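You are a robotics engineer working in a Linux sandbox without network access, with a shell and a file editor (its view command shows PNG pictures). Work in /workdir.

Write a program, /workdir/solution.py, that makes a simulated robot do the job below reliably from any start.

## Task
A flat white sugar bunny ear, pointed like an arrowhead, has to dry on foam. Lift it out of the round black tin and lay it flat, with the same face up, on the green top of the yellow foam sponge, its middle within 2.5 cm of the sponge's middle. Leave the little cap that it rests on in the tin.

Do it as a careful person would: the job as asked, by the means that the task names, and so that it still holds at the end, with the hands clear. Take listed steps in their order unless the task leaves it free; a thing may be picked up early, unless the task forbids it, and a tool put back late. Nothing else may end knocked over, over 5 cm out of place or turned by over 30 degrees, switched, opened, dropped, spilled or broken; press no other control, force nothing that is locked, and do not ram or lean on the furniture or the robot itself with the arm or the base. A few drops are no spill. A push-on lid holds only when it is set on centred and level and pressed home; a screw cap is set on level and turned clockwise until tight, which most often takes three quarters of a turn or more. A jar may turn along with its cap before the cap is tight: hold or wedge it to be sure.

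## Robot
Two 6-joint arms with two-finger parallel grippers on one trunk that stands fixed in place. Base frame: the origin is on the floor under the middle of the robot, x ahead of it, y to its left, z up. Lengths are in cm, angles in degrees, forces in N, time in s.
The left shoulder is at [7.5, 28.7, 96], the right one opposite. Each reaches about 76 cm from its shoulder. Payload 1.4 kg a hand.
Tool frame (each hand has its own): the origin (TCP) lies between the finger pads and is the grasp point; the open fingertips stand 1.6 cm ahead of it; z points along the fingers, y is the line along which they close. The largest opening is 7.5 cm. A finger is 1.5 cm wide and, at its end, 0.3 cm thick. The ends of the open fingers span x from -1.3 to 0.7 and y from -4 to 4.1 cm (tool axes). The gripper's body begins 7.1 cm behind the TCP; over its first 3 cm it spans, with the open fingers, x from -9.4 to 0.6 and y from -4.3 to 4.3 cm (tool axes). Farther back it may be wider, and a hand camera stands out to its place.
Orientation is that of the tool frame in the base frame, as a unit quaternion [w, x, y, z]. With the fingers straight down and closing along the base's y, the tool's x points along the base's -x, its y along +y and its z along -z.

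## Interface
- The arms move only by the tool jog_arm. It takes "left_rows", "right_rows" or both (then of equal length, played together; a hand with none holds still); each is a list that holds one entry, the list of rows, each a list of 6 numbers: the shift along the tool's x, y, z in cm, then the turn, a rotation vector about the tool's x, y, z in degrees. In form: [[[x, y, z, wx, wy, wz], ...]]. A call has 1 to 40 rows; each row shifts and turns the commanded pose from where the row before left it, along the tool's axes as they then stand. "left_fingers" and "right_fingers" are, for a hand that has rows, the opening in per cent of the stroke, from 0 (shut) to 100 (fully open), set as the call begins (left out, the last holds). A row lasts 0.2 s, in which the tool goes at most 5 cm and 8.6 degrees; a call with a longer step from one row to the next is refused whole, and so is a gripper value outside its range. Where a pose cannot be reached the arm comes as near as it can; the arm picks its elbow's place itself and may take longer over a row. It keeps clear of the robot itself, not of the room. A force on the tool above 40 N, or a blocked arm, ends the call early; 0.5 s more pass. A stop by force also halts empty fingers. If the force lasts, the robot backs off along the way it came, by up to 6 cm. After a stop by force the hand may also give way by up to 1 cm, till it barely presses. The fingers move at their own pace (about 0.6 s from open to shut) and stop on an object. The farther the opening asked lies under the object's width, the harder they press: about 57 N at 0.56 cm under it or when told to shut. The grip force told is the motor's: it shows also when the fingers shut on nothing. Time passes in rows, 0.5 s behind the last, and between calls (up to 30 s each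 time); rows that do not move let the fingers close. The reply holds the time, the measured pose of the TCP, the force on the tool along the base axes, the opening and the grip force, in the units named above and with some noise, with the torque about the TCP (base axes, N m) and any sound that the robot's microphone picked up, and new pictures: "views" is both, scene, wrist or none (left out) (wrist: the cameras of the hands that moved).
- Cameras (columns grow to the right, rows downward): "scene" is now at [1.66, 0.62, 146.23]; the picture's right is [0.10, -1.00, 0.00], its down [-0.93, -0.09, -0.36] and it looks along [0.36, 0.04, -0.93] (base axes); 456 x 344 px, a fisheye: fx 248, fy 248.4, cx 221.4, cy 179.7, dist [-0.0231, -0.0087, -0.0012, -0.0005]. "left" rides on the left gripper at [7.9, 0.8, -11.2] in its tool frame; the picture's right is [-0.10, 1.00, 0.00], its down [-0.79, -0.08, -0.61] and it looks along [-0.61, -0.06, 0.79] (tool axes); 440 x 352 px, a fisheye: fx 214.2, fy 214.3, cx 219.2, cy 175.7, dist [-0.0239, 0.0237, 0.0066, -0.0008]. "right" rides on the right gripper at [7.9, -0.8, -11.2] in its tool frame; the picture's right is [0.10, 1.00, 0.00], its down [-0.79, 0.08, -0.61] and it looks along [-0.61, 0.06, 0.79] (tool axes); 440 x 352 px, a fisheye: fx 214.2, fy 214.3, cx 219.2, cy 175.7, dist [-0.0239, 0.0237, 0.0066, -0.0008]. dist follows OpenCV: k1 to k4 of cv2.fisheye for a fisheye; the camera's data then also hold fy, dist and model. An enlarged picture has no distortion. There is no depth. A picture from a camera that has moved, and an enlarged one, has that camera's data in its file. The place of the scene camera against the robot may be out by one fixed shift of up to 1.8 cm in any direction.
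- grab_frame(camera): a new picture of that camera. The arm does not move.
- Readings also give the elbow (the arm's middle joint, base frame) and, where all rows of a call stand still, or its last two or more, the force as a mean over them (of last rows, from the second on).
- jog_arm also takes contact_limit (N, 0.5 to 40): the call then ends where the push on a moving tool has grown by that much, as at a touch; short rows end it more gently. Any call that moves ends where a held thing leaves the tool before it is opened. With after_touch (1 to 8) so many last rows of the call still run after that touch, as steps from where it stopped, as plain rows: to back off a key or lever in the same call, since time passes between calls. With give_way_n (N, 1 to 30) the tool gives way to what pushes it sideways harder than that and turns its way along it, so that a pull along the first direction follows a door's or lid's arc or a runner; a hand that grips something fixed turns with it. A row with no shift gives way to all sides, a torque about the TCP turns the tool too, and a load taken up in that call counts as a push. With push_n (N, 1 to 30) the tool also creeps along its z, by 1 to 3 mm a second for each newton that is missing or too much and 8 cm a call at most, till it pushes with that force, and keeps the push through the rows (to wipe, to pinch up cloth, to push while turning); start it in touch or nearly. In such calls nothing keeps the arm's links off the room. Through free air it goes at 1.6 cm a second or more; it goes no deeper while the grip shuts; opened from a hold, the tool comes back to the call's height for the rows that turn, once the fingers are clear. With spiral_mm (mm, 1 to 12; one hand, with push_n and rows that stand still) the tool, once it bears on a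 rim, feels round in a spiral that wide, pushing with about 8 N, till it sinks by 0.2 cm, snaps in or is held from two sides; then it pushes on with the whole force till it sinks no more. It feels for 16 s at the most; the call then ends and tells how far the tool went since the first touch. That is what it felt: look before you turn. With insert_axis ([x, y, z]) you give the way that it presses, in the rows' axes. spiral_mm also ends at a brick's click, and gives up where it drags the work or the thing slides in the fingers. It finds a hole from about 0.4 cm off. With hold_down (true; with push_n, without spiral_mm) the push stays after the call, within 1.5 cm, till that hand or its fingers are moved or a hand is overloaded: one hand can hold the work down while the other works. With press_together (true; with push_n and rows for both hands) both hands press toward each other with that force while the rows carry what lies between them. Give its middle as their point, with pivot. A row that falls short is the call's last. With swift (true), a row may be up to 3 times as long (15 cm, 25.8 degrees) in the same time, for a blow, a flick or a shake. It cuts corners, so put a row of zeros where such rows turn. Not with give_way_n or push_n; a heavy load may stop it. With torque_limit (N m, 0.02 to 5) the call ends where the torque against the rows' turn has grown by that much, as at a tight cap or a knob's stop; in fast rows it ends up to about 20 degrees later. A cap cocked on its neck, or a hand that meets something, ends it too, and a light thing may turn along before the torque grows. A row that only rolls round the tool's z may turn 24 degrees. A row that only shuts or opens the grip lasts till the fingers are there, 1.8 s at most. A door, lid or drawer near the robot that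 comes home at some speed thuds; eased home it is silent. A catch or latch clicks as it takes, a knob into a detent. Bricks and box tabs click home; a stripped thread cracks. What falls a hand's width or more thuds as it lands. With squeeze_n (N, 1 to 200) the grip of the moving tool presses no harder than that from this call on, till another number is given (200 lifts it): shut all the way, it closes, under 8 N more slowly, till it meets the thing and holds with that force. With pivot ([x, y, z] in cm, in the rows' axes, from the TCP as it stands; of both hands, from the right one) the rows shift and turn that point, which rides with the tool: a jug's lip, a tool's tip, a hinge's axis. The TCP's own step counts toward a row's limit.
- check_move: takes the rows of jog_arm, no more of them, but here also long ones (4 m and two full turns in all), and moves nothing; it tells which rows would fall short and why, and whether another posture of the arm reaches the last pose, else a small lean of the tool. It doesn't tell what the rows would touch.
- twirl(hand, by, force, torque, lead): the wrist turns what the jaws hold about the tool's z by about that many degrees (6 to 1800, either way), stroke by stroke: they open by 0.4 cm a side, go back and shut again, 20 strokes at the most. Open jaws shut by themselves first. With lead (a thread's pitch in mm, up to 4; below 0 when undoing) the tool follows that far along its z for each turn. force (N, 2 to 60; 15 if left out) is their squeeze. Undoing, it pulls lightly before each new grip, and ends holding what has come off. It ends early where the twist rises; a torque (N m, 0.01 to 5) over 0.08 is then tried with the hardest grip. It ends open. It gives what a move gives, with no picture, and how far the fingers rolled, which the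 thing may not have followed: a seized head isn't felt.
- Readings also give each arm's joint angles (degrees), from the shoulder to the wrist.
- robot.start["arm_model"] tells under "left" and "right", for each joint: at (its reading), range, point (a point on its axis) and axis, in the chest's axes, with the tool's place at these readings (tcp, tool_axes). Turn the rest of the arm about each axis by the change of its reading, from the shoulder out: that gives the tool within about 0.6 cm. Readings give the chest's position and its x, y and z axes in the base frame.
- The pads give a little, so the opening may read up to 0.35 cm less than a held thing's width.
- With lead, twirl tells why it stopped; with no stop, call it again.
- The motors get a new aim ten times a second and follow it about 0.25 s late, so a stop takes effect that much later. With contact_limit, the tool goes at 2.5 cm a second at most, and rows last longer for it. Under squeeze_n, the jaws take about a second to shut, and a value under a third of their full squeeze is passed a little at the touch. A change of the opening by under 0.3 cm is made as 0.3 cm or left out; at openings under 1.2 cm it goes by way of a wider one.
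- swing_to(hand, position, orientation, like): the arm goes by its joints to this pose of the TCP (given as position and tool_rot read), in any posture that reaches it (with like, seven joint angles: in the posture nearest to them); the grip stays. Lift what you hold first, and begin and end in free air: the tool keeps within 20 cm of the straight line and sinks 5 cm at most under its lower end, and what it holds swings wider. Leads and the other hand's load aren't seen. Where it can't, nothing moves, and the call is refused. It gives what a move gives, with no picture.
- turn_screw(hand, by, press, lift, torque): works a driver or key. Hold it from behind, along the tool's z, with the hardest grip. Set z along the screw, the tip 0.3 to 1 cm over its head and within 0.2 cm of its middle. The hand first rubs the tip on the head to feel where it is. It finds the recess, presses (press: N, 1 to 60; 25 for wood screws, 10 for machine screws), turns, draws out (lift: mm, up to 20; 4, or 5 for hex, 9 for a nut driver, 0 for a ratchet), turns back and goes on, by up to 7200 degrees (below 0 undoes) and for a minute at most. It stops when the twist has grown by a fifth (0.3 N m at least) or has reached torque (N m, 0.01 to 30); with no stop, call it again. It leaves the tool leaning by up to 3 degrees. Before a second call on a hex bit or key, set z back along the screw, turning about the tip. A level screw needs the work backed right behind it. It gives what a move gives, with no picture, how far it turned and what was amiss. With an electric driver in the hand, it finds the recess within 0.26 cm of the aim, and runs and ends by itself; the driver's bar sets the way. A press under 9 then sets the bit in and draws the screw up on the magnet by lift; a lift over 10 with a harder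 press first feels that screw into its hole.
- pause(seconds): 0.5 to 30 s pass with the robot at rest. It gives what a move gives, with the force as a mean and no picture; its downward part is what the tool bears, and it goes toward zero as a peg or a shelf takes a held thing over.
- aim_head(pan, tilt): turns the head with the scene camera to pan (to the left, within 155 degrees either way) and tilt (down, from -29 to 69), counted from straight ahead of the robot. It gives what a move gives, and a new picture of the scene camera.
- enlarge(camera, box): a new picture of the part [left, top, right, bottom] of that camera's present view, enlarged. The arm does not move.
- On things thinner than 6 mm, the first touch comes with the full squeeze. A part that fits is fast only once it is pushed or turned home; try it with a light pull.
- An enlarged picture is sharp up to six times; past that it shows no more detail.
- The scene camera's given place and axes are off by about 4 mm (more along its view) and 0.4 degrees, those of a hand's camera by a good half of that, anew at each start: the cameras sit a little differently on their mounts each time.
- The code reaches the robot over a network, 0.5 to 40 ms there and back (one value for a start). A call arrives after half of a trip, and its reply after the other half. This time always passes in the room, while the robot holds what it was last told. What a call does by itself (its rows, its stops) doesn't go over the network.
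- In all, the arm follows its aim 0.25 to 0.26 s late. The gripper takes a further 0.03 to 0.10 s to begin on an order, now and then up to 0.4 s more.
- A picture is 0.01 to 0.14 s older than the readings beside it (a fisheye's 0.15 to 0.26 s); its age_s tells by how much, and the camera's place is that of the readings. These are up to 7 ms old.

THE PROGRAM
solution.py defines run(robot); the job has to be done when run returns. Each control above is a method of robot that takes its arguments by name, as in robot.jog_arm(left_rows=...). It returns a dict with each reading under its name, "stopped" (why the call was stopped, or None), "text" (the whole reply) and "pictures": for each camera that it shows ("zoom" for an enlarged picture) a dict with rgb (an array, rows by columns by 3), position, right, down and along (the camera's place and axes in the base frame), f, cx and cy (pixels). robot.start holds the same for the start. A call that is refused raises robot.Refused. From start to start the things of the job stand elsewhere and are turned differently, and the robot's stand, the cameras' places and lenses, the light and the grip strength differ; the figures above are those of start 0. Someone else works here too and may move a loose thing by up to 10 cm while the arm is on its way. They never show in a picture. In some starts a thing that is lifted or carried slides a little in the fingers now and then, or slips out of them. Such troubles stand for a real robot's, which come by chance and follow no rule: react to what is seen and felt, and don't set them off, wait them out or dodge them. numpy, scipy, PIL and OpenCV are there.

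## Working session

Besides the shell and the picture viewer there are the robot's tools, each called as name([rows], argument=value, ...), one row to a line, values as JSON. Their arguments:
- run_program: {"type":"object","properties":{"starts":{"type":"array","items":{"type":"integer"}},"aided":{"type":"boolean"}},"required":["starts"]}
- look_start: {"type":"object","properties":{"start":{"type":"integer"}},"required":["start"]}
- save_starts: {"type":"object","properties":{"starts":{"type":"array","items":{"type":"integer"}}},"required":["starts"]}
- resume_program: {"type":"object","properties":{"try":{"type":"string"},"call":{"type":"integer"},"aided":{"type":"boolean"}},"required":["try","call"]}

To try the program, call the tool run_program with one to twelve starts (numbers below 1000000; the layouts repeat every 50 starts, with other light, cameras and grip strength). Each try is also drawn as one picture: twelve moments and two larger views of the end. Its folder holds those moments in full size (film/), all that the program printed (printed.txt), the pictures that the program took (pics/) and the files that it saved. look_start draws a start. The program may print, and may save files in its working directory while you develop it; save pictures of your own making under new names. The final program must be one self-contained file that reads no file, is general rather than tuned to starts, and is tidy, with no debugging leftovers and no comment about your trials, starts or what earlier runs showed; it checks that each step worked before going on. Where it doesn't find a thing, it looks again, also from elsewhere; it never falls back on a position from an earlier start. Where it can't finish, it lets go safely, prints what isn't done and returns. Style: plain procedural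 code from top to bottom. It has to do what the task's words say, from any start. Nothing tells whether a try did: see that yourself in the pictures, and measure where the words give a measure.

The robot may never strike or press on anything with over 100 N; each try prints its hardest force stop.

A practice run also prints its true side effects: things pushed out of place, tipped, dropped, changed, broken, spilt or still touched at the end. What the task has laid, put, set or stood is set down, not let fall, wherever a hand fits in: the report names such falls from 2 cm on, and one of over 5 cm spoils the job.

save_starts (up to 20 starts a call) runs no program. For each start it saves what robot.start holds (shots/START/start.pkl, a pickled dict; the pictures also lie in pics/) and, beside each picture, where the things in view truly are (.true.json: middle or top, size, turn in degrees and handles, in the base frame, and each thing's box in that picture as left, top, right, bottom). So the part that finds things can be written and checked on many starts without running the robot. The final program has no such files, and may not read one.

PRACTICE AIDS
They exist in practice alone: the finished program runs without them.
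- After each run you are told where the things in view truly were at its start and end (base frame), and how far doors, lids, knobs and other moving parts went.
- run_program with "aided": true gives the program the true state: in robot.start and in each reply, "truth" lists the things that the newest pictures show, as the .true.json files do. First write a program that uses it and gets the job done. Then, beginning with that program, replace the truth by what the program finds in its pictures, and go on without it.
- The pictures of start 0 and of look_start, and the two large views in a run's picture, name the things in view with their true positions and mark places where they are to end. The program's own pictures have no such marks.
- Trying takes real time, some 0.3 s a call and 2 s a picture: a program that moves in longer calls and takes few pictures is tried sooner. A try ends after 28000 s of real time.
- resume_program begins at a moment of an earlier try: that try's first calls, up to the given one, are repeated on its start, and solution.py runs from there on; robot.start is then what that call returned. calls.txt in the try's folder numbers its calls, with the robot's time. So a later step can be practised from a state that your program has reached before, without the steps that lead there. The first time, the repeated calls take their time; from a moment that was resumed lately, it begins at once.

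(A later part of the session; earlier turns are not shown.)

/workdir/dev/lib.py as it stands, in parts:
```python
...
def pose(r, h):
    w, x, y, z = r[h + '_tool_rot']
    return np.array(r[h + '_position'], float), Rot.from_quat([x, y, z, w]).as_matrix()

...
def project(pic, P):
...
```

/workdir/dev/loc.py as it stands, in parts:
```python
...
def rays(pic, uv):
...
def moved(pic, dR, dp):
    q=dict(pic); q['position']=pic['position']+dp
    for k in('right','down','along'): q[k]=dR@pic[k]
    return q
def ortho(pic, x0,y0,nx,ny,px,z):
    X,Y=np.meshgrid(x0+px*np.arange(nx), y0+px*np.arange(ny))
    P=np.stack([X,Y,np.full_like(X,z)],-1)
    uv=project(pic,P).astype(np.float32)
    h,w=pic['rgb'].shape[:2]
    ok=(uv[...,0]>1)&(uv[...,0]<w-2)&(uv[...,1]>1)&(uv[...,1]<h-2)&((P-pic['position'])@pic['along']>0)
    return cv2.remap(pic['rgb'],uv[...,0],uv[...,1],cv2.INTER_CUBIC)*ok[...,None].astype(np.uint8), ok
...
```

View /workdir/dev/a.png

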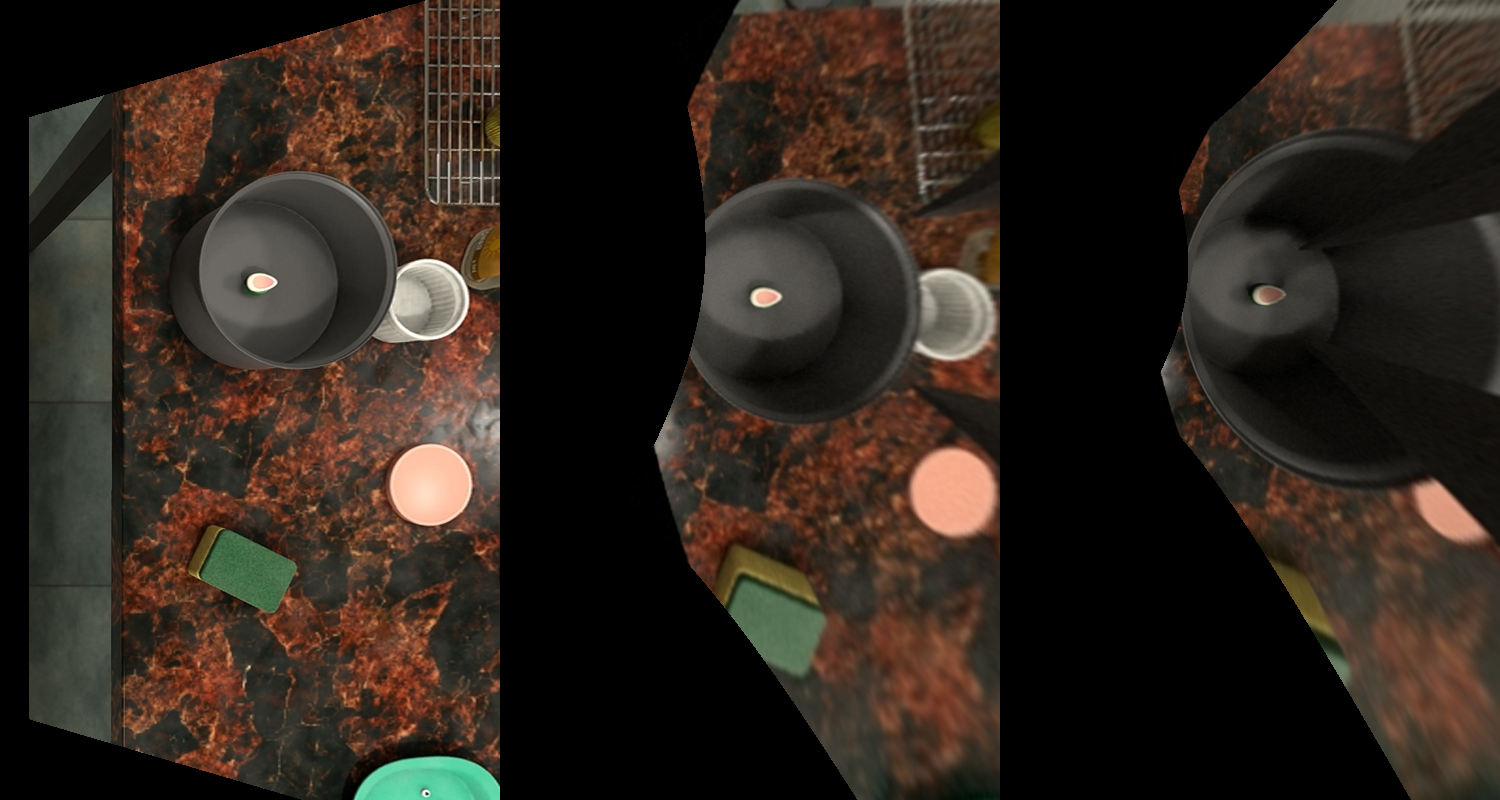

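```bash
cd /workdir; cat > dev/shape.py <<'E'
import sys; sys.path.insert(0,'dev')
from loc import *
import json
def load(f):
    p=json.load(open(f+'.json')); p={k:(np.array(v) if isinstance(v,list) else v) for k,v in p.items()}
    p['rgb']=cv2.imread(f+'.png')[...,::-1].copy(); return p
dR=Rot.from_rotvec(np.radians([-1.8,-0.2,3.1])).as_matrix()
out=[]
for n in ('007','009','011','013'):
    p=moved(load(f'runs/005_start0/pics/{n}_zoom'),dR,np.array([0,0,0.5]))
    m=p['rgb'].min(-1)>100
    v,u=np.nonzero(m); d=rays(p,[u.mean(),v.mean()])
    c=p['position']+d*(77.9-p['position'][2])/d[2]
    print(c,np.degrees(np.arccos(-d[2])),p['f'])
    O,_=ortho(p,c[0]-2.5,c[1]-1.75,500,350,0.01,77.9)
    out.append(O)
    M=(O.min(-1)>90).astype(np.uint8); ys,xs=np.nonzero(M); print((xs.max()-xs.min())*.01,(ys.max()-ys.min())*.01)
    print(O[175,60:440:12].tolist())
cv2.imwrite('dev/a.png',cv2.resize(np.vstack([np.hstack(out[:2]),np.hstack(out[2:])])[...,::-1],None,fx=1.4,fy=1.4))
E
python3 dev/shape.py
```

```text
[ 50.90334481 -14.46886825  77.9       ] 24.134541727911813 860.3
4.5 3.3000000000000003
[[60, 58, 54], [54, 53, 49], [38, 38, 33], [112, 109, 91], [213, 203, 175], [237, 228, 199], [243, 236, 209], [247, 239, 216], [248, 222, 194], [244, 190, 160], [244, 190, 159], [243, 189, 160], [248, 193, 164], [244, 188, 158], [248, 192, 163], [247, 190, 160], [244, 187, 158], [245, 187, 158], [249, 188, 161], [244, 181, 155], [243, 178, 155], [245, 174, 154], [243, 171, 152], [244, 169, 151], [245, 166, 152], [247, 165, 152], [245, 161, 151], [243, 159, 148], [240, 158, 147], [249, 222, 198], [247, 238, 215], [246, 241, 216]]
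[ 50.93709881 -14.52682922  77.9       ] 30.85855054881927 989.8
4.47 2.81
[[53, 52, 49], [18, 20, 15], [25, 55, 25], [87, 84, 69], [181, 171, 149], [205, 195, 167], [222, 214, 187], [223, 213, 187], [226, 212, 184], [221, 165, 139], [220, 163, 136], [218, 162, 136], [221, 163, 137], [220, 163, 137], [218, 161, 135], [219, 161, 135], [219, 161, 133], [220, 160, 135], [220, 158, 133], [216, 153, 131], [216, 150, 131], [218, 150, 132], [216, 143, 128], [212, 140, 126], [215, 138, 123], [215, 136, 125], [217, 135, 126], [217, 134, 125], [217, 133, 124], [217, 169, 151], [219, 208, 180], [226, 215, 189]]
[ 50.95612103 -14.45308204  77.9       ] 37.036525469569625 1103.3
3.56 2.1
[[19, 22, 17], [25, 58, 25], [15, 34, 14], [68, 65, 52], [167, 159, 136], [198, 188, 160], [214, 203, 174], [223, 213, 183], [226, 215, 188], [223, 174, 148], [226, 166, 140], [226, 166, 140], [223, 162, 137], [225, 168, 141], [227, 166, 140], [224, 164, 137], [226, 166, 140], [227, 167, 139], [223, 161, 137], [223, 160, 135], [223, 160, 136], [225, 155, 134], [221, 150, 132], [214, 143, 127], [212, 139, 124], [209, 134, 121], [203, 128, 118], [203, 124, 117], [206, 126, 115], [198, 118, 110], [202, 174, 151], [213, 203, 173]]
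[ 50.44335526 -14.48595523  77.9       ] 39.73862096580413 1168.7
4.74 3.47
[[54, 53, 49], [44, 44, 41], [35, 48, 33], [23, 52, 21], [15, 27, 13], [21, 26, 15], [143, 135, 115], [195, 187, 160], [216, 204, 176], [227, 217, 187], [233, 223, 192], [236, 221, 189], [233, 172, 145], [233, 174, 146], [231, 170, 143], [234, 170, 144], [226, 165, 139], [226, 166, 140], [217, 159, 134], [205, 151, 126], [192, 139, 116], [179, 128, 106], [162, 112, 94], [148, 100, 85], [145, 99, 86], [139, 91, 80], [142, 92, 82], [144, 93, 84], [145, 92, 84], [138, 85, 79], [137, 82, 75], [125, 73, 65]]
```

View /workdir/dev/a.png

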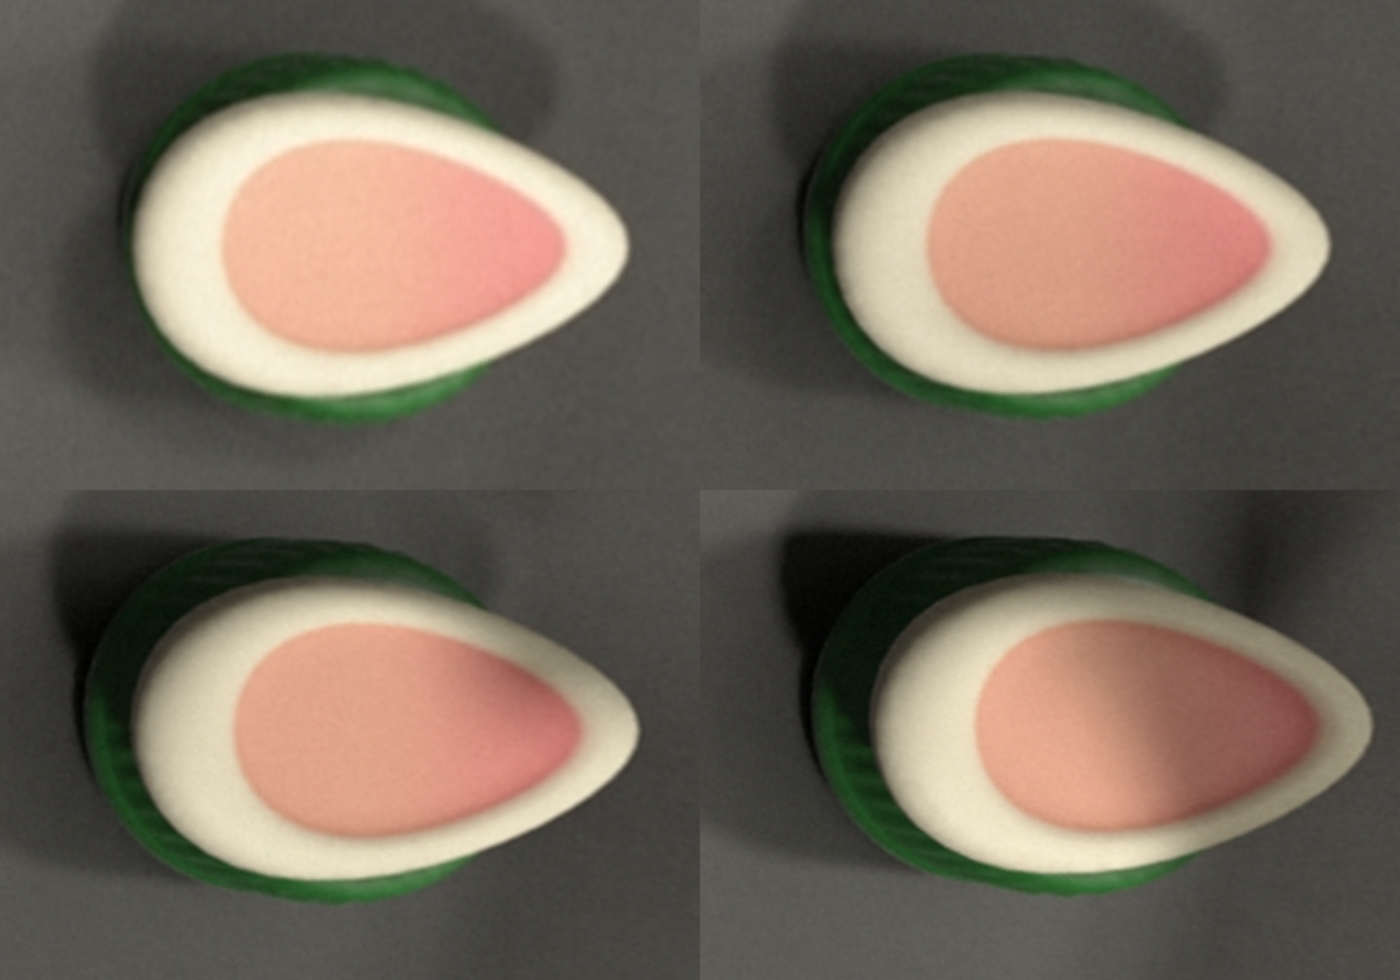

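```bash
cd /workdir; cat > dev/shape2.py <<'E'
import sys; sys.path.insert(0,'dev')
from loc import *
import json
from scipy.ndimage import map_coordinates
def load(f):
    p=json.load(open(f+'.json')); p={k:(np.array(v) if isinstance(v,list) else v) for k,v in p.items()}
    p['rgb']=cv2.imread(f+'.png')[...,::-1].copy(); return p
dR=Rot.from_rotvec(np.radians([-1.8,-0.2,3.1])).as_matrix()
def curve(q,t):
    x=q[3]*np.cos(t); y=q[4]*np.sin(t)*(1+q[5]*np.cos(t)+q[6]*np.cos(t)**2)
    c,s=np.cos(q[2]),np.sin(q[2])
    return np.c_[q[0]+c*x-s*y,q[1]+s*x+c*y]
def fit(P):
    t=np.linspace(0,2*np.pi,3000)
    from scipy.spatial import cKDTree
    def f(q):
        C=curve(q,t); T=np.gradient(C,axis=0); T/=np.linalg.norm(T,axis=1)[:,None]
        i=cKDTree(C).query(P)[1]; d=P-C[i]
        return d[:,0]*T[i,1]-d[:,1]*T[i,0]
    s=least_squares(f,[*P.mean(0),0,np.ptp(P[:,0])/2,np.ptp(P[:,1])/2,-.2,0],loss='soft_l1',f_scale=0.01)
    C=curve(s.x*[0,0,0,1,1,1,1],t)
    return s.x.round(4),np.std(s.fun).round(4),'width',np.ptp(C[:,1]).round(3),'at',C[C[:,1].argmax(),0].round(2)
for n in ('007','009','011','013'):
    p=moved(load(f'runs/005_start0/pics/{n}_zoom'),dR,np.array([0,0,0.5]))
    I=p['rgb'].astype(np.float32)
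    m=(I[...,0]-I[...,1])/(I[...,0]+10)>0.15
    v,u=np.nonzero(m&(I[...,0]>100)); d=rays(p,[np.median(u),np.median(v)])
    c=p['position']+d*(77.9-p['position'][2])/d[2]
    O,_=ortho(p,c[0]-2.5,c[1]-1.75,500,350,0.01,77.9); O=cv2.GaussianBlur(O.astype(np.float32),(0,0),1)
    K=(O[...,0]-O[...,1])/(O[...,0]+1)
    pts=[];pts2=[]
    for a in np.linspace(0,2*np.pi,200,endpoint=False):
        r=np.arange(20,245,0.25); xs=250+r*np.cos(a); ys=175+r*np.sin(a)
        k=map_coordinates(K,[ys,xs],order=1); i=np.argmax(k<0.14)
        lv=(k[i-40:i-24].mean()+k[i+24:i+40].mean())/2; j=i-24+np.argmax(k[i-24:]<lv)
        pts.append([xs[j],ys[j]])
        g=map_coordinates(O[...,0],[ys,xs],order=1,mode='nearest'); dg=np.gradient(np.log(g+20)); j=j+40+np.argmin(dg[j+40:j+400]); pts2.append([xs[j],ys[j]])
    print(n,'pink',*fit(np.array(pts)*.01)); print('   outer',*fit(np.array(pts2)*.01))
# fingertips
log=pickle.load(open('runs/006_start0/log.pkl','rb'))
zs=[r for r in log if 'zoom' in r['pictures']][2:7]
print([k for k in zs[0]])
last=None
out=[]
for r in log:
    if 'right_position' in r: last=r
    if any(r is z for z in zs):
        z=r['pictures']['zoom']; p,Q=pose(last,'right'); w=last['right_gripper_width']
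        # picture in the plane tool x = 0.6
        for side in ((-1,1) if w<7 else ((-1,) if r is zs[0] else (1,))):
            Y,Z=np.meshgrid(side*(w/2+np.arange(-0.6,1.6,0.008)),np.arange(2.2,-1.8,-0.008))
            P=p+np.stack([np.full_like(Y,.6),Y,Z],-1)@Q.T
            uv=project(z,P).astype(np.float32)
            O=cv2.remap(z['rgb'],uv[...,0],uv[...,1],cv2.INTER_CUBIC)
            O=(255*(O/255.)**0.6).astype(np.uint8)
            O[75,::4]=(255,0,0); O[::4,75]=(255,0,0)
            out.append(O)
        print(w,Q.T@(z['position']-p),Q.T@z['along'],z['f'])
cv2.imwrite('dev/a.png',np.hstack(out[:6])[...,::-1])
E
python3 dev/shape2.py
```

```text
007 pink [ 2.6488  1.7789  0.003   1.2364  0.7385 -0.2915  0.0038] 0.002 width 1.535 at -0.32
   outer [ 2.5486  1.7637  0.0071  1.7783  1.055  -0.3055  0.0145] 0.007 width 2.201 at -0.48
009 pink [ 2.6676  1.7737  0.0048  1.2398  0.7353 -0.2945  0.0041] 0.0017 width 1.529 at -0.32
   outer [ 2.5325  1.7592  0.011   1.7844  1.046  -0.2948  0.0059] 0.0046 width 2.176 at -0.46
011 pink [ 2.6784e+00  1.7664e+00  2.5000e-03  1.2568e+00  7.4430e-01 -2.9480e-01
  6.5000e-03] 0.0016 width 1.548 at -0.33
   outer [ 2.5063e+00  1.7521e+00  1.5700e-02  1.8196e+00  1.0538e+00 -2.9180e-01
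  2.1000e-03] 0.0088 width 2.19 at -0.46
013 pink [ 2.6779  1.7736  0.003   1.245   0.7369 -0.2982  0.0053] 0.0017 width 1.534 at -0.32
   outer [ 2.4777  1.7526  0.0134  1.8037  1.0489 -0.2847 -0.0226] 0.0066 width 2.173 at -0.43
['stopped', 'text', '5.43 times; it has an f, cx and cy of its own', 'truth', 'pictures']
7.5 [  8.00498089  -0.70844306 -11.22294477] [-0.6079798   0.05900538  0.79178795] 1163.1
7.5 [  8.00498089  -0.70844306 -11.22294477] [-0.6079798   0.05900538  0.79178795] 1187.7
3.8 [  7.96801693  -0.72152863 -11.2223439 ] [-0.60688524  0.06105513  0.79253721] 1268.1
1.9 [  7.99792715  -0.70992627 -11.20178852] [-0.60847567  0.0592781   0.79129193] 1268.1
0.0 [  7.9927686   -0.71989142 -11.19318125] [-0.60838944  0.05937791  0.79134297] 1268.1
```

View /workdir/dev/a.png

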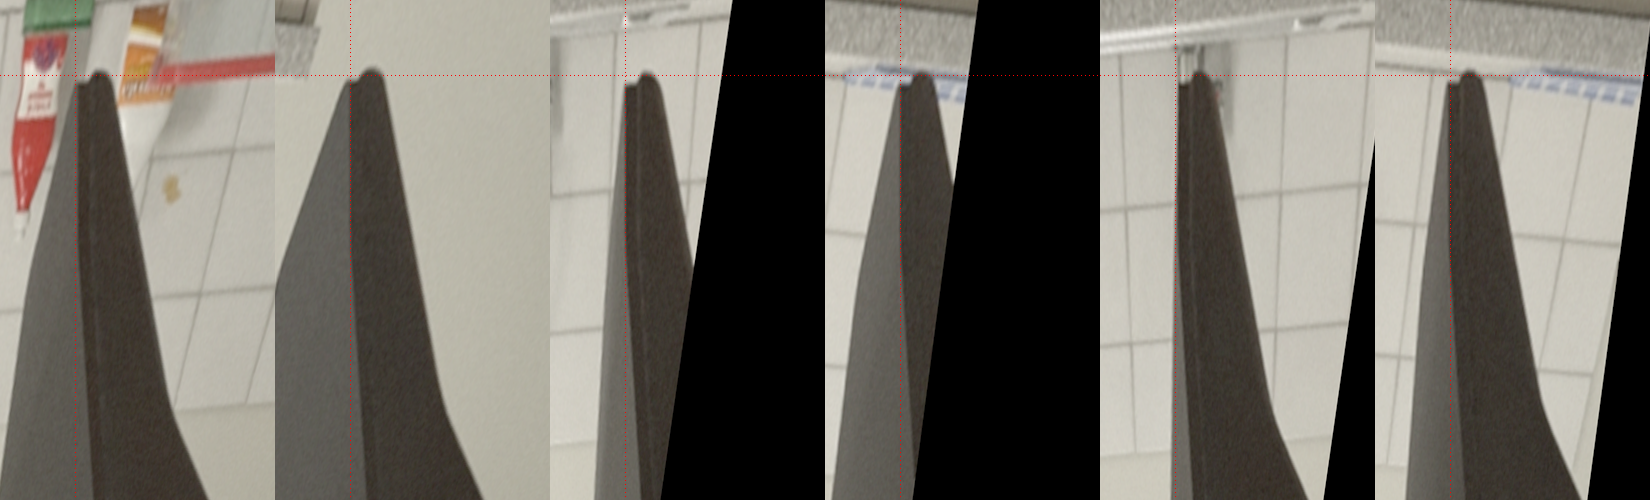

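```bash
cd /workdir; cat > dev/core.py <<'E'
"""Lift the sugar bunny ear off its cap in the tin and lay it on the sponge.

Lengths are in cm.  Places are given in the frame of the scene camera's map of
the table top; each hand finds its true pose in that map with its own camera.
"""
import cv2
import numpy as np
from scipy.ndimage import map_coordinates
from scipy.optimize import least_squares
from scipy.spatial.transform import Rotation

# The things of the job.
TABLE_Z = 76.0
TIN_RADIUS, TIN_FLOOR_Z, RIM_Z = 10.4, TABLE_Z + 0.4, TABLE_Z + 7.5
CAP_TOP_Z = TIN_FLOOR_Z + 1.1
SPONGE_SIZE, SPONGE_TOP_Z = (9.0, 6.0), TABLE_Z + 3.2
EAR_THICKNESS, EAR_WIDTH = 0.4, 2.2
PINK_HALF_LENGTH, PINK_HALF_WIDTH, PINK_TAPER = 1.23, 0.737, 0.295
PINK_AHEAD = 0.17       # the middle of the pink inset lies this far ahead of the ear's middle
WIDEST_BEHIND = 0.46    # the ear is widest this far behind its middle

# The gripper, in tool axes.
STROKE = 7.5
TIP = np.array([0.6, 0.0, 1.62])    # midway between the fingertips' corners on the camera's side
TIP_SPAN = 8.36                     # over the open fingers' backs, 0.8 cm behind their ends
FINGERS_DOWN = np.diag([-1.0, 1.0, -1.0])

UP = np.array([0.0, 0.0, 1.0])
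MAP_CORNER, MAP_SHAPE, MAP_STEP = np.array([14.0, -56.0]), (600, 930), 0.12


# ---------------------------------------------------------------- cameras

def camera_axes(pic):
    return np.array([pic['right'], pic['down'], pic['along']])


def fisheye_stretch(pic, angle):
    return 1 + sum(k * angle ** (2 * i + 2) for i, k in enumerate(pic['dist']))


def project(pic, points):
    """Pixel columns and rows of points in space."""
    x, y, z = np.moveaxis((np.asarray(points) - pic['position']) @ camera_axes(pic).T, -1, 0)
    if 'dist' in pic:
        radius = np.maximum(np.hypot(x, y), 1e-9)
        angle = np.minimum(np.arctan2(radius, z), 1.5)
        scale = angle * fisheye_stretch(pic, angle) / radius
    else:
        scale = 1 / np.maximum(z, 1e-3)
    return np.stack([pic['cx'] + pic['f'] * x * scale,
                     pic['cy'] + pic.get('fy', pic['f']) * y * scale], -1)


def on_level(pic, pixels, z):
    """Where the rays of an enlarged picture's pixels meet the level z."""
    flat = (np.asarray(pixels, float) - [pic['cx'], pic['cy']]) / pic['f']
    rays = np.concatenate([flat, np.ones_like(flat[..., :1])], -1) @ camera_axes(pic)
    return pic['position'] + rays * (z - pic['position'][2]) / np.minimum(rays[..., 2:], -1e-3)


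def sample(pic, points):
    """The picture's colours at a grid of points in space; black outside the picture."""
    pixels = np.clip(project(pic, points), -9, 9999).astype(np.float32)
    return cv2.remap(pic['rgb'], pixels[..., 0], pixels[..., 1], cv2.INTER_CUBIC)


def map_points(cells, z):
    xy = MAP_CORNER + MAP_STEP * np.asarray(cells, float)
    return np.concatenate([xy, np.full_like(xy[..., :1], z)], -1)


def top_view(pics, z):
    """The pictures laid together on the level z, as seen from straight above."""
    points = map_points(np.stack(np.meshgrid(*map(np.arange, MAP_SHAPE)), -1), z)
    view, best = np.zeros(points.shape, np.uint8), np.zeros(points.shape[:2])
    for pic in pics:
        pixels = project(pic, points)
        inside = np.minimum(pixels, np.array(pic['rgb'].shape[1::-1]) - 1 - pixels).min(-1) - 1
        view[inside > best] = sample(pic, points)[inside > best]
        best = np.maximum(best, inside)
    return view


def enlarge_at(robot, camera, lens, point, half):
    """An enlarged picture about a point; lens is the camera's whole view as it now stands."""
    size = np.array(lens['rgb'].shape[1::-1])
    middle = np.clip(np.round(project(lens, point)), half, size - half)
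    box = [int(v) for v in (*(middle - half), *(middle + half))]
    return robot.enlarge(camera=camera, box=box)['pictures']['zoom']


# ---------------------------------------------------------------- finding things

def heading(yaw):
    return np.array([np.cos(yaw), np.sin(yaw), 0.0])


def pink_outline(pose):
    """Points round the pink inset; pose is its middle (x, y, z), yaw, nose-up pitch and roll."""
    t = np.linspace(0, 2 * np.pi, 72, endpoint=False)
    outline = np.c_[PINK_HALF_LENGTH * np.cos(t),
                    PINK_HALF_WIDTH * np.sin(t) * (1 - PINK_TAPER * np.cos(t)), 0 * t]
    return pose[:3] + Rotation.from_euler('ZYX', pose[3:] * [1, -1, 1]).apply(outline)


def pinkness(pic):
    rgb = cv2.GaussianBlur(pic['rgb'].astype(np.float32), (0, 0), 0.7)
    return (rgb[..., 0] - rgb[..., 1]) / (rgb[..., 0] + 5)


def pink_edges(pic, pink, pose):
    """Pink-to-white edges near the outline at pose: their pixels, normals and which were found."""
    outline = project(pic, pink_outline(pose))
    along = np.roll(outline, -1, 0) - np.roll(outline, 1, 0)
    normals = along[:, ::-1] * [1, -1] / np.linalg.norm(along, axis=1)[:, None]
    normals *= np.sign(np.sum(normals * (outline - outline.mean(0))))
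    reach = np.sqrt(cv2.contourArea(outline.astype(np.float32))) * 0.085
    steps = np.linspace(-reach, reach, 41)
    lines = outline[:, None] + steps[:, None] * normals[:, None]
    profile = map_coordinates(pink, [lines[..., 1], lines[..., 0]], order=1, mode='nearest')
    inner, outer = profile[:, :8].mean(1), profile[:, -12:].min(1)
    outer = np.minimum(np.median(profile[:, -12:], 1), outer + 0.03)
    share = np.clip((profile - outer[:, None]) / np.maximum(inner - outer, 1e-3)[:, None], 0, 1)
    beyond = np.maximum.accumulate(share < 0.5, 1)
    last = np.clip((~beyond).sum(1), 1, 40)
    before, after = (share[np.arange(len(last)), last + k] for k in (-1, 0))
    offset = steps[last - 1] + (steps[1] - steps[0]) * np.clip(
        (before - 0.5) / np.maximum(before - after, 1e-3), 0, 1)
    found = (inner - outer > 0.07) & (outer < 0.2)
    return outline + offset[:, None] * normals, normals, found


def fit_ear(pic, pink, pose, leeway):
    """Fit the pink outline, each part of pose held by its leeway; gives the pose and a 0..1 score."""
    first = pose
    for _ in range(6):
        edges, normals, found = pink_edges(pic, pink, pose)
        if found.sum() < 20:
            return pose, 0.0

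        def misses(trial):
            gaps = np.sum((project(pic, pink_outline(trial)) - edges) * normals, 1)
            return np.r_[gaps[found], (trial - first) / leeway]
        pose = least_squares(misses, pose, loss='soft_l1', f_scale=0.7).x
    cm_per_pixel = np.linalg.norm(pose[:3] - pic['position']) / pic['f']
    tight = np.abs(misses(pose)[:-6]) < max(0.7, 0.025 / cm_per_pixel)
    return pose, tight.sum() / len(found)


def find_ear(pic, top_z, leeway, pitch=0.0):
    """The pose of the ear's pink inset in an enlarged picture, near the level top_z, or None."""
    pink = pinkness(pic)
    lit = pic['rgb'][..., 1:].min(-1) > 30
    best, best_score = None, 0.6
    for level in (0.14, 0.19, 0.24):
        mask = cv2.morphologyEx(((pink > level) & lit).astype(np.uint8), cv2.MORPH_OPEN, np.ones((2, 2)))
        for contour in cv2.findContours(mask, cv2.RETR_LIST, cv2.CHAIN_APPROX_NONE)[0]:
            if len(contour) < 16:
                continue
            ring = on_level(pic, contour[:, 0], top_z)[:, :2]
            origin = ring.mean(0)
            ring = (ring - origin).astype(np.float32)
            area = cv2.contourArea(ring)
            if not 1.1 < area < 7 or area < 0.85 * cv2.contourArea(cv2.convexHull(ring)):
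                continue
            centre, sides, angle = cv2.fitEllipse(ring)
            for yaw in np.radians(angle + np.array([90, 270])):
                pose = np.array([*(origin + centre), top_z, yaw, pitch, 0.0])
                if leeway[2] > 0.5:
                    seen = cv2.contourArea(project(pic, pink_outline(pose)).astype(np.float32))
                    pose[:3] = pic['position'] + (pose[:3] - pic['position']) * np.sqrt(
                        seen / cv2.contourArea(contour))
                pose, score = fit_ear(pic, pink, pose, np.array(leeway))
                if score > best_score:
                    best, best_score = pose, score
        if best_score > 0.9:
            break
    return best


def ear_middle(pose):
    """The middle of the ear's underside."""
    return pose[:3] + Rotation.from_euler('ZYX', pose[3:] * [1, -1, 1]).apply(
        [-PINK_AHEAD, 0, -EAR_THICKNESS])


def find_sponge(pics):
    """The middle of the sponge's green top, or None."""
    view = cv2.GaussianBlur(top_view(pics, SPONGE_TOP_Z), (0, 0), 1.5).astype(np.float32)
    green = (view[..., 1] - np.maximum(view[..., 0], view[..., 2])) / (view[..., 1] + 10)
    best, best_miss = None, 2.5
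    for level in (0.12, 0.18, 0.24):
        mask = cv2.morphologyEx((green > level).astype(np.uint8), cv2.MORPH_OPEN, np.ones((5, 5)))
        for contour in cv2.findContours(mask, cv2.RETR_EXTERNAL, cv2.CHAIN_APPROX_SIMPLE)[0]:
            centre, sides, _ = cv2.minAreaRect(contour)
            miss = np.abs(np.sort(sides)[::-1] * MAP_STEP - SPONGE_SIZE).sum()
            if miss < best_miss and cv2.contourArea(contour) > 0.8 * np.prod(sides):
                best, best_miss = map_points(centre, SPONGE_TOP_Z), miss
    return best


def table_features(view):
    points, marks = cv2.SIFT_create(contrastThreshold=0.01).detectAndCompute(view[..., 0].copy(), None)
    return np.array([point.pt for point in points]), marks


# ---------------------------------------------------------------- the hands

def tool_axes(yaw, tilt):
    """Fingers closing level and across the heading yaw, leant forward from straight down by tilt."""
    return Rotation.from_euler('ZY', [yaw, -tilt]).as_matrix() @ FINGERS_DOWN


def read_pose(reply, name):
    w, x, y, z = reply[name + '_tool_rot']
    return np.array(reply[name + '_position'], float), Rotation.from_quat([x, y, z, w]).as_matrix()


def new_hand(start, name):
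    """What is known of a hand; 'shift' and 'twist' lead from its read pose to its true one."""
    position, axes = read_pose(start, name)
    lens, model = start['pictures'][name], start['arm_model'][name]
    joints = np.array(model['point']) + start['chest position']
    return {'name': name, 'side': 1 if name == 'left' else -1, 'joints': joints,
            'read': (position, axes), 'aim': (position, axes), 'width': STROKE,
            'shift': np.zeros(3), 'twist': np.eye(3), 'tip': TIP, 'tip_seen': False, 'lens': lens,
            'eye': axes.T @ (lens['position'] - position), 'eye_axes': camera_axes(lens) @ axes}


def true_pose(hand):
    """The place of the fingertips and the tool's axes."""
    position, axes = hand['read']
    axes = axes @ hand['twist']
    return position + hand['shift'] + axes @ hand['tip'], axes


def pose_to_read(hand, tip, axes):
    return tip - axes @ hand['tip'] - hand['shift'], axes @ hand['twist'].T


def placed(hand, pic):
    """A hand camera's picture with the camera's true place and axes."""
    tip, axes = true_pose(hand)
    right, down, along = hand['eye_axes'] @ axes.T
    return dict(pic, position=tip + axes @ (hand['eye'] - hand['tip']), right=right, down=down, along=along)


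def take_in(hand, pic):
    """Update the hand's read pose from its picture, whose data are finer than the readings."""
    axes = Rotation.from_matrix(camera_axes(pic).T @ hand['eye_axes']).as_matrix()
    hand['read'] = pic['position'] - axes @ hand['eye'], axes
    return placed(hand, pic)


def close_up(robot, hand, point, half=36):
    return take_in(hand, enlarge_at(robot, hand['name'], placed(hand, hand['lens']), point, half))


def jog(robot, hand, rows, **options):
    """Play rows and let the hand come to rest; False if the call ended early."""
    name = hand['name']
    reply = robot.jog_arm(**{name + '_rows': [rows + [[0.0] * 6] * 2]}, **options)
    hand['read'], hand['width'] = read_pose(reply, name), reply[name + '_gripper_width']
    if reply['stopped'] or 'out of reach' in reply['text']:
        print(name, 'hand stopped:', reply['stopped'] or 'out of reach')
        hand['aim'] = hand['read']
        return False
    return True


def aim_at(robot, hand, position, axes, step=3.0, **options):
    """Shift the commanded pose along a straight line, by at most step cm a row."""
    start, now = hand['aim']
    turn = Rotation.from_matrix(now.T @ axes).as_rotvec()
    count = int(max(1, np.ceil(np.linalg.norm(position - start) / step),
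                    np.ceil(np.degrees(np.linalg.norm(turn)) / (2 * step))))
    rows = []
    for _ in range(count):
        rows.append(np.r_[now.T @ (position - start) / count, np.degrees(turn) / count].tolist())
        now = now @ Rotation.from_rotvec(turn / count).as_matrix()
    hand['aim'] = position, axes
    return all(jog(robot, hand, rows[i:i + 38], **options) for i in range(0, count, 38))


def move(robot, hand, tip, axes, **options):
    """Send the fingertips to a pose; they stop up to a centimetre short of it."""
    return aim_at(robot, hand, *pose_to_read(hand, tip, axes), **options)


def nudge(robot, hand, tip, axes, **options):
    """Add what the fingertips lack of a pose to the command, which makes up for the arm's lag."""
    position, wanted = pose_to_read(hand, tip, axes)
    (read, read_axes), (aim, aim_axes) = hand['read'], hand['aim']
    return aim_at(robot, hand, aim + position - read, wanted @ read_axes.T @ aim_axes, **options)


def set_fingers(robot, hand, width, squeeze=200):
    options = {hand['name'] + '_fingers': 100 * width / STROKE, 'squeeze_n': squeeze}
    return jog(robot, hand, [[0.0] * 6] * 3, **options)


def locate_hand(robot, hand, table):
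    """Match the table's grain to the map to learn the hand's true pose; gives the picture or None."""
    pic = robot.grab_frame(camera=hand['name'])['pictures'][hand['name']]
    seen = take_in(hand, pic)
    cells, marks = table_features(top_view([seen], TABLE_Z))
    if len(cells) < 30:
        return None
    pairs = [(a.queryIdx, a.trainIdx) for a, b in cv2.BFMatcher().knnMatch(marks, table[1], k=2)
             if a.distance < 0.8 * b.distance]
    if len(pairs) < 30:
        return None
    here, there = cells[[a for a, _ in pairs]], table[0][[b for _, b in pairs]]
    agree = cv2.findHomography(here, there, cv2.RANSAC, 3)[1].ravel() > 0
    if agree.sum() < 30:
        return None
    pixels, points = project(seen, map_points(here[agree], TABLE_Z)), map_points(there[agree], TABLE_Z)

    def corrected(x):
        return dict(hand, shift=x[:3], twist=Rotation.from_rotvec(x[3:]).as_matrix())
    fit = least_squares(lambda x: (project(placed(corrected(x), pic), points) - pixels).ravel(),
                        np.r_[hand['shift'], Rotation.from_matrix(hand['twist']).as_rotvec()],
                        loss='soft_l1', f_scale=0.5)
    if np.linalg.norm(fit.x[:3]) > 5 or np.linalg.norm(fit.x[3:]) > np.radians(14):
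        return None
    hand.update(corrected(fit.x))
    print('   located', hand['name'], agree.sum(), fit.x[:3].round(2), np.degrees(fit.x[3:]).round(2))
    return placed(hand, pic)


def see_fingertip(robot, hand, side):
    """Where one open finger shows on the tool's plane through TIP: (y of its back, z of its end)."""
    step = 0.008
    tip, axes = true_pose(hand)
    origin = tip - axes @ hand['tip']
    y, z = np.meshgrid(side * (STROKE / 2 + np.arange(-0.6, 1.4, step)), np.arange(2.6, -0.6, -step))
    pic = close_up(robot, hand, origin + axes @ [TIP[0], side * STROKE / 2, 1.0])
    tip, axes = true_pose(hand)
    grey = sample(pic, tip + (np.stack([0 * y + TIP[0], y, z], -1) - hand['tip']) @ axes.T).mean(-1)
    dark, light = np.percentile(grey, [5, 70])
    count, labels, stats, _ = cv2.connectedComponentsWithStats((grey < (dark + light) / 2).astype(np.uint8))
    if count < 2 or light < 2 * dark + 20:
        return None
    finger = labels == 1 + np.argmax(stats[1:, cv2.CC_STAT_AREA])
    end = np.argmax(finger.sum(1) >= 5)
    rows = np.arange(end + round(0.3 / step), end + round(1.3 / step))
    if end < 5 or rows[-1] >= len(finger):
        return None
    back = y[0, -1 - np.argmax(finger[rows, ::-1], 1)]
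    if np.std(back - np.polyval(np.polyfit(rows, back, 1), rows)) > 0.01:
        return None
    return np.array([back.mean(), z[end, 0]])


def locate_fingertips(robot, hand):
    """Measure the fingertips' place before the hand's camera, against the bright room."""
    for yaw, tilt in ((0, 75), (25, 75), (-20, 65), (15, 85)):
        move(robot, hand, np.array([44, 42 * hand['side'], 103]),
             tool_axes(np.radians(yaw) * hand['side'], np.radians(tilt)), step=4.0)
        set_fingers(robot, hand, STROKE)
        ends = [see_fingertip(robot, hand, side) for side in (-1, 1)]
        if ends[0] is not None and ends[1] is not None:
            seen = np.array([TIP[0], *(ends[0] + ends[1]) / 2])
            tip = hand['eye'] + (seen - hand['eye']) * TIP_SPAN / (ends[1][0] - ends[0][0])
            print('   tips', ends, ends[1][0] - ends[0][0], tip.round(3), hand['eye'].round(2))
            if np.linalg.norm(tip - TIP) < 0.9:
                hand['tip'], hand['tip_seen'] = tip, True
                return


def park(robot, hand):
    return move(robot, hand, np.array([27, 46 * hand['side'], 100]), tool_axes(0, np.radians(10)), step=4.0)


def survey(robot, pan=0, tilt=55):
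    """Enlarged scene pictures that cover the table within the arms' reach."""
    lens = robot.aim_head(pan=pan, tilt=tilt)['pictures']['scene']
    return lens, [enlarge_at(robot, 'scene', lens, [48, y, TABLE_Z], 75) for y in (-28, 0, 28)]

E
cat dev/core.py > solution.py; cat >> solution.py <<'E'

LOOSE = [9, 9, 30, 3, 0.02, 0.003]
def run(robot):
    truth = {t['name']: t for t in robot.start['truth']}
    hands = [new_hand(robot.start, n) for n in ('left', 'right')]
    for h in hands:
        park(robot, h)
    lens, pics = survey(robot)
    table = table_features(top_view(pics, TABLE_Z))
    sponge = find_sponge(pics)
    ears = [find_ear(p, CAP_TOP_Z + 0.4, [9, 9, 0.01, 3, 0.01, 0.01]) for p in pics]
    print('sponge', sponge, truth['sponge']['centre'], 'ear', ears, truth['cake tin']['centre'])
    ear = [e for e in ears if e is not None][0]
    hand = hands[1]
    locate_fingertips(robot, hand)
    tilt = np.radians(20)
    axes = tool_axes(ear[3], tilt)
    set_fingers(robot, hand, 4.0)
    for h in (12, 6, 2.5):
        move(robot, hand, ear_middle(ear) + [-0.25 * h, 0, h], axes)
        locate_hand(robot, hand, table)
        ear = find_ear(close_up(robot, hand, ear[:3]), ear[2], LOOSE)
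        print('ear', ear[:3].round(3), np.degrees(ear[3:]).round(2), 'tip', true_pose(hand)[0].round(2))
        axes = tool_axes(ear[3], tilt)
    for h in (1.0, 0.6, 0.45, 0.35, 0.28, 0.2, 0.12, 0.05, -0.02, -0.1, -0.18):
        for k in range(2):
            goal = ear_middle(ear) - heading(ear[3]) * (WIDEST_BEHIND + 0.15) + UP * h
            if k and np.abs(goal - true_pose(hand)[0]).max() < 0.06: break
            nudge(robot, hand, goal, axes, step=1.0)
            ear = find_ear(close_up(robot, hand, ear[:3]), ear[2], LOOSE)
            print(h, 'ear', ear[:3].round(3), np.degrees(ear[3:]).round(2), 'tip-ear', (true_pose(hand)[0] - ear_middle(ear)).round(3))
        if h < 0.5:
            set_fingers(robot, hand, 0, 4)
            e2 = find_ear(close_up(robot, hand, ear[:3]), ear[2], LOOSE)
            print('   SHUT width', hand['width'], None if e2 is None else ((true_pose(hand)[0] - ear_middle(e2)).round(3), np.degrees(e2[3:]).round(2)))
            set_fingers(robot, hand, 3.6)
            ear = find_ear(close_up(robot, hand, ear[:3]), ear[2], LOOSE)
    move(robot, hand, ear_middle(ear) + [-3, 0, 12], axes)
E
python3 - <<'E'
import sys; sys.path.insert(0,'/workdir/dev')
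from core import *
import pickle,time
log=pickle.load(open('/workdir/runs/006_start0/log.pkl','rb'))
zs=[r['pictures']['zoom'] for r in log if 'zoom' in r['pictures']][:2]
t=time.time(); print(find_sponge(zs),time.time()-t)
print([find_ear(p, 77.9, [9, 9, 0.01, 3, 0.01, 0.01]) for p in zs],time.time()-t)
import json
def load(f):
    p=json.load(open(f+'.json')); p={k:(np.array(v) if isinstance(v,list) else v) for k,v in p.items()}
    p['rgb']=cv2.imread(f+'.png')[...,::-1].copy(); return p
for n in ('003','007','009','011','013','016'):
    t=time.time();print(find_ear(load(f'/workdir/runs/005_start0/pics/{n}_zoom'),77.9,[9, 9, 30, 3, 0.02, 0.003]),time.time()-t)
E
```

```text
[47.65886841 17.57141113 79.2       ] 0.2391490936279297
[array([ 5.02506764e+01, -1.57869936e+01,  7.78999670e+01,  6.28433882e+00,
       -9.36228006e-04,  2.02540009e-04]), array([ 5.68611447e+01,  1.59509842e+01,  7.78999755e+01,  6.12904658e+00,
       -6.13968195e-04, -2.09113369e-04])] 0.5183618068695068
[ 5.03112113e+01 -1.58231867e+01  7.77969599e+01  6.28116320e+00
 -1.16349847e-04 -1.11527169e-05] 0.07123231887817383
[ 5.11812465e+01 -1.42886325e+01  7.74686908e+01  6.23844686e+00
 -2.48723545e-03  1.24954624e-04] 0.07364583015441895
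[ 5.12872547e+01 -1.45581160e+01  7.74030637e+01  6.24087608e+00
  2.58309793e-03  2.98154018e-04] 0.07011246681213379
[ 5.12243879e+01 -1.46593846e+01  7.76004506e+01  6.24148559e+00
  2.02746250e-03  6.66860284e-04] 0.07122611999511719
[ 5.10970446e+01 -1.47641410e+01  7.74616360e+01  6.24314986e+00
 -1.34613034e-03  9.46724812e-04] 0.07470178604125977
[ 5.11064106e+01 -1.47773804e+01  7.76904575e+01  6.24285359e+00
 -3.36036252e-04  3.66682536e-04] 0.06632661819458008
```

```bash
cd /workdir; python3 - <<'E'
s=open('dev/core.py').read()
s=s.replace("""    found = (inner - outer > 0.07) & (outer < 0.2)
""","""    green = map_coordinates(pic['rgb'][..., 1], [lines[..., 1], lines[..., 0]], order=1, output=float)
    found = (inner - outer > 0.07) & (outer < 0.2) & (green[:, 24:32].mean(1) > green[:, 9:17].mean(1))
""")
old=open('dev/core.py').read()
t=open('solution.py').read()[len(old):]
open('dev/core.py','w').write(s); open('solution.py','w').write(s+t)
E
python3 - <<'E'
import sys; sys.path.insert(0,'/workdir/dev')
from core import *
import pickle,time
log=pickle.load(open('/workdir/runs/006_start0/log.pkl','rb'))
zs=[r['pictures']['zoom'] for r in log if 'zoom' in r['pictures']][:2]
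print([find_ear(p, 77.9, [9, 9, 0.01, 3, 0.01, 0.01]) for p in zs])
E
```

```text
[array([ 5.02510668e+01, -1.57867270e+01,  7.78999671e+01,  6.28478835e+00,
       -9.33094183e-04,  2.02473934e-04]), None]
```

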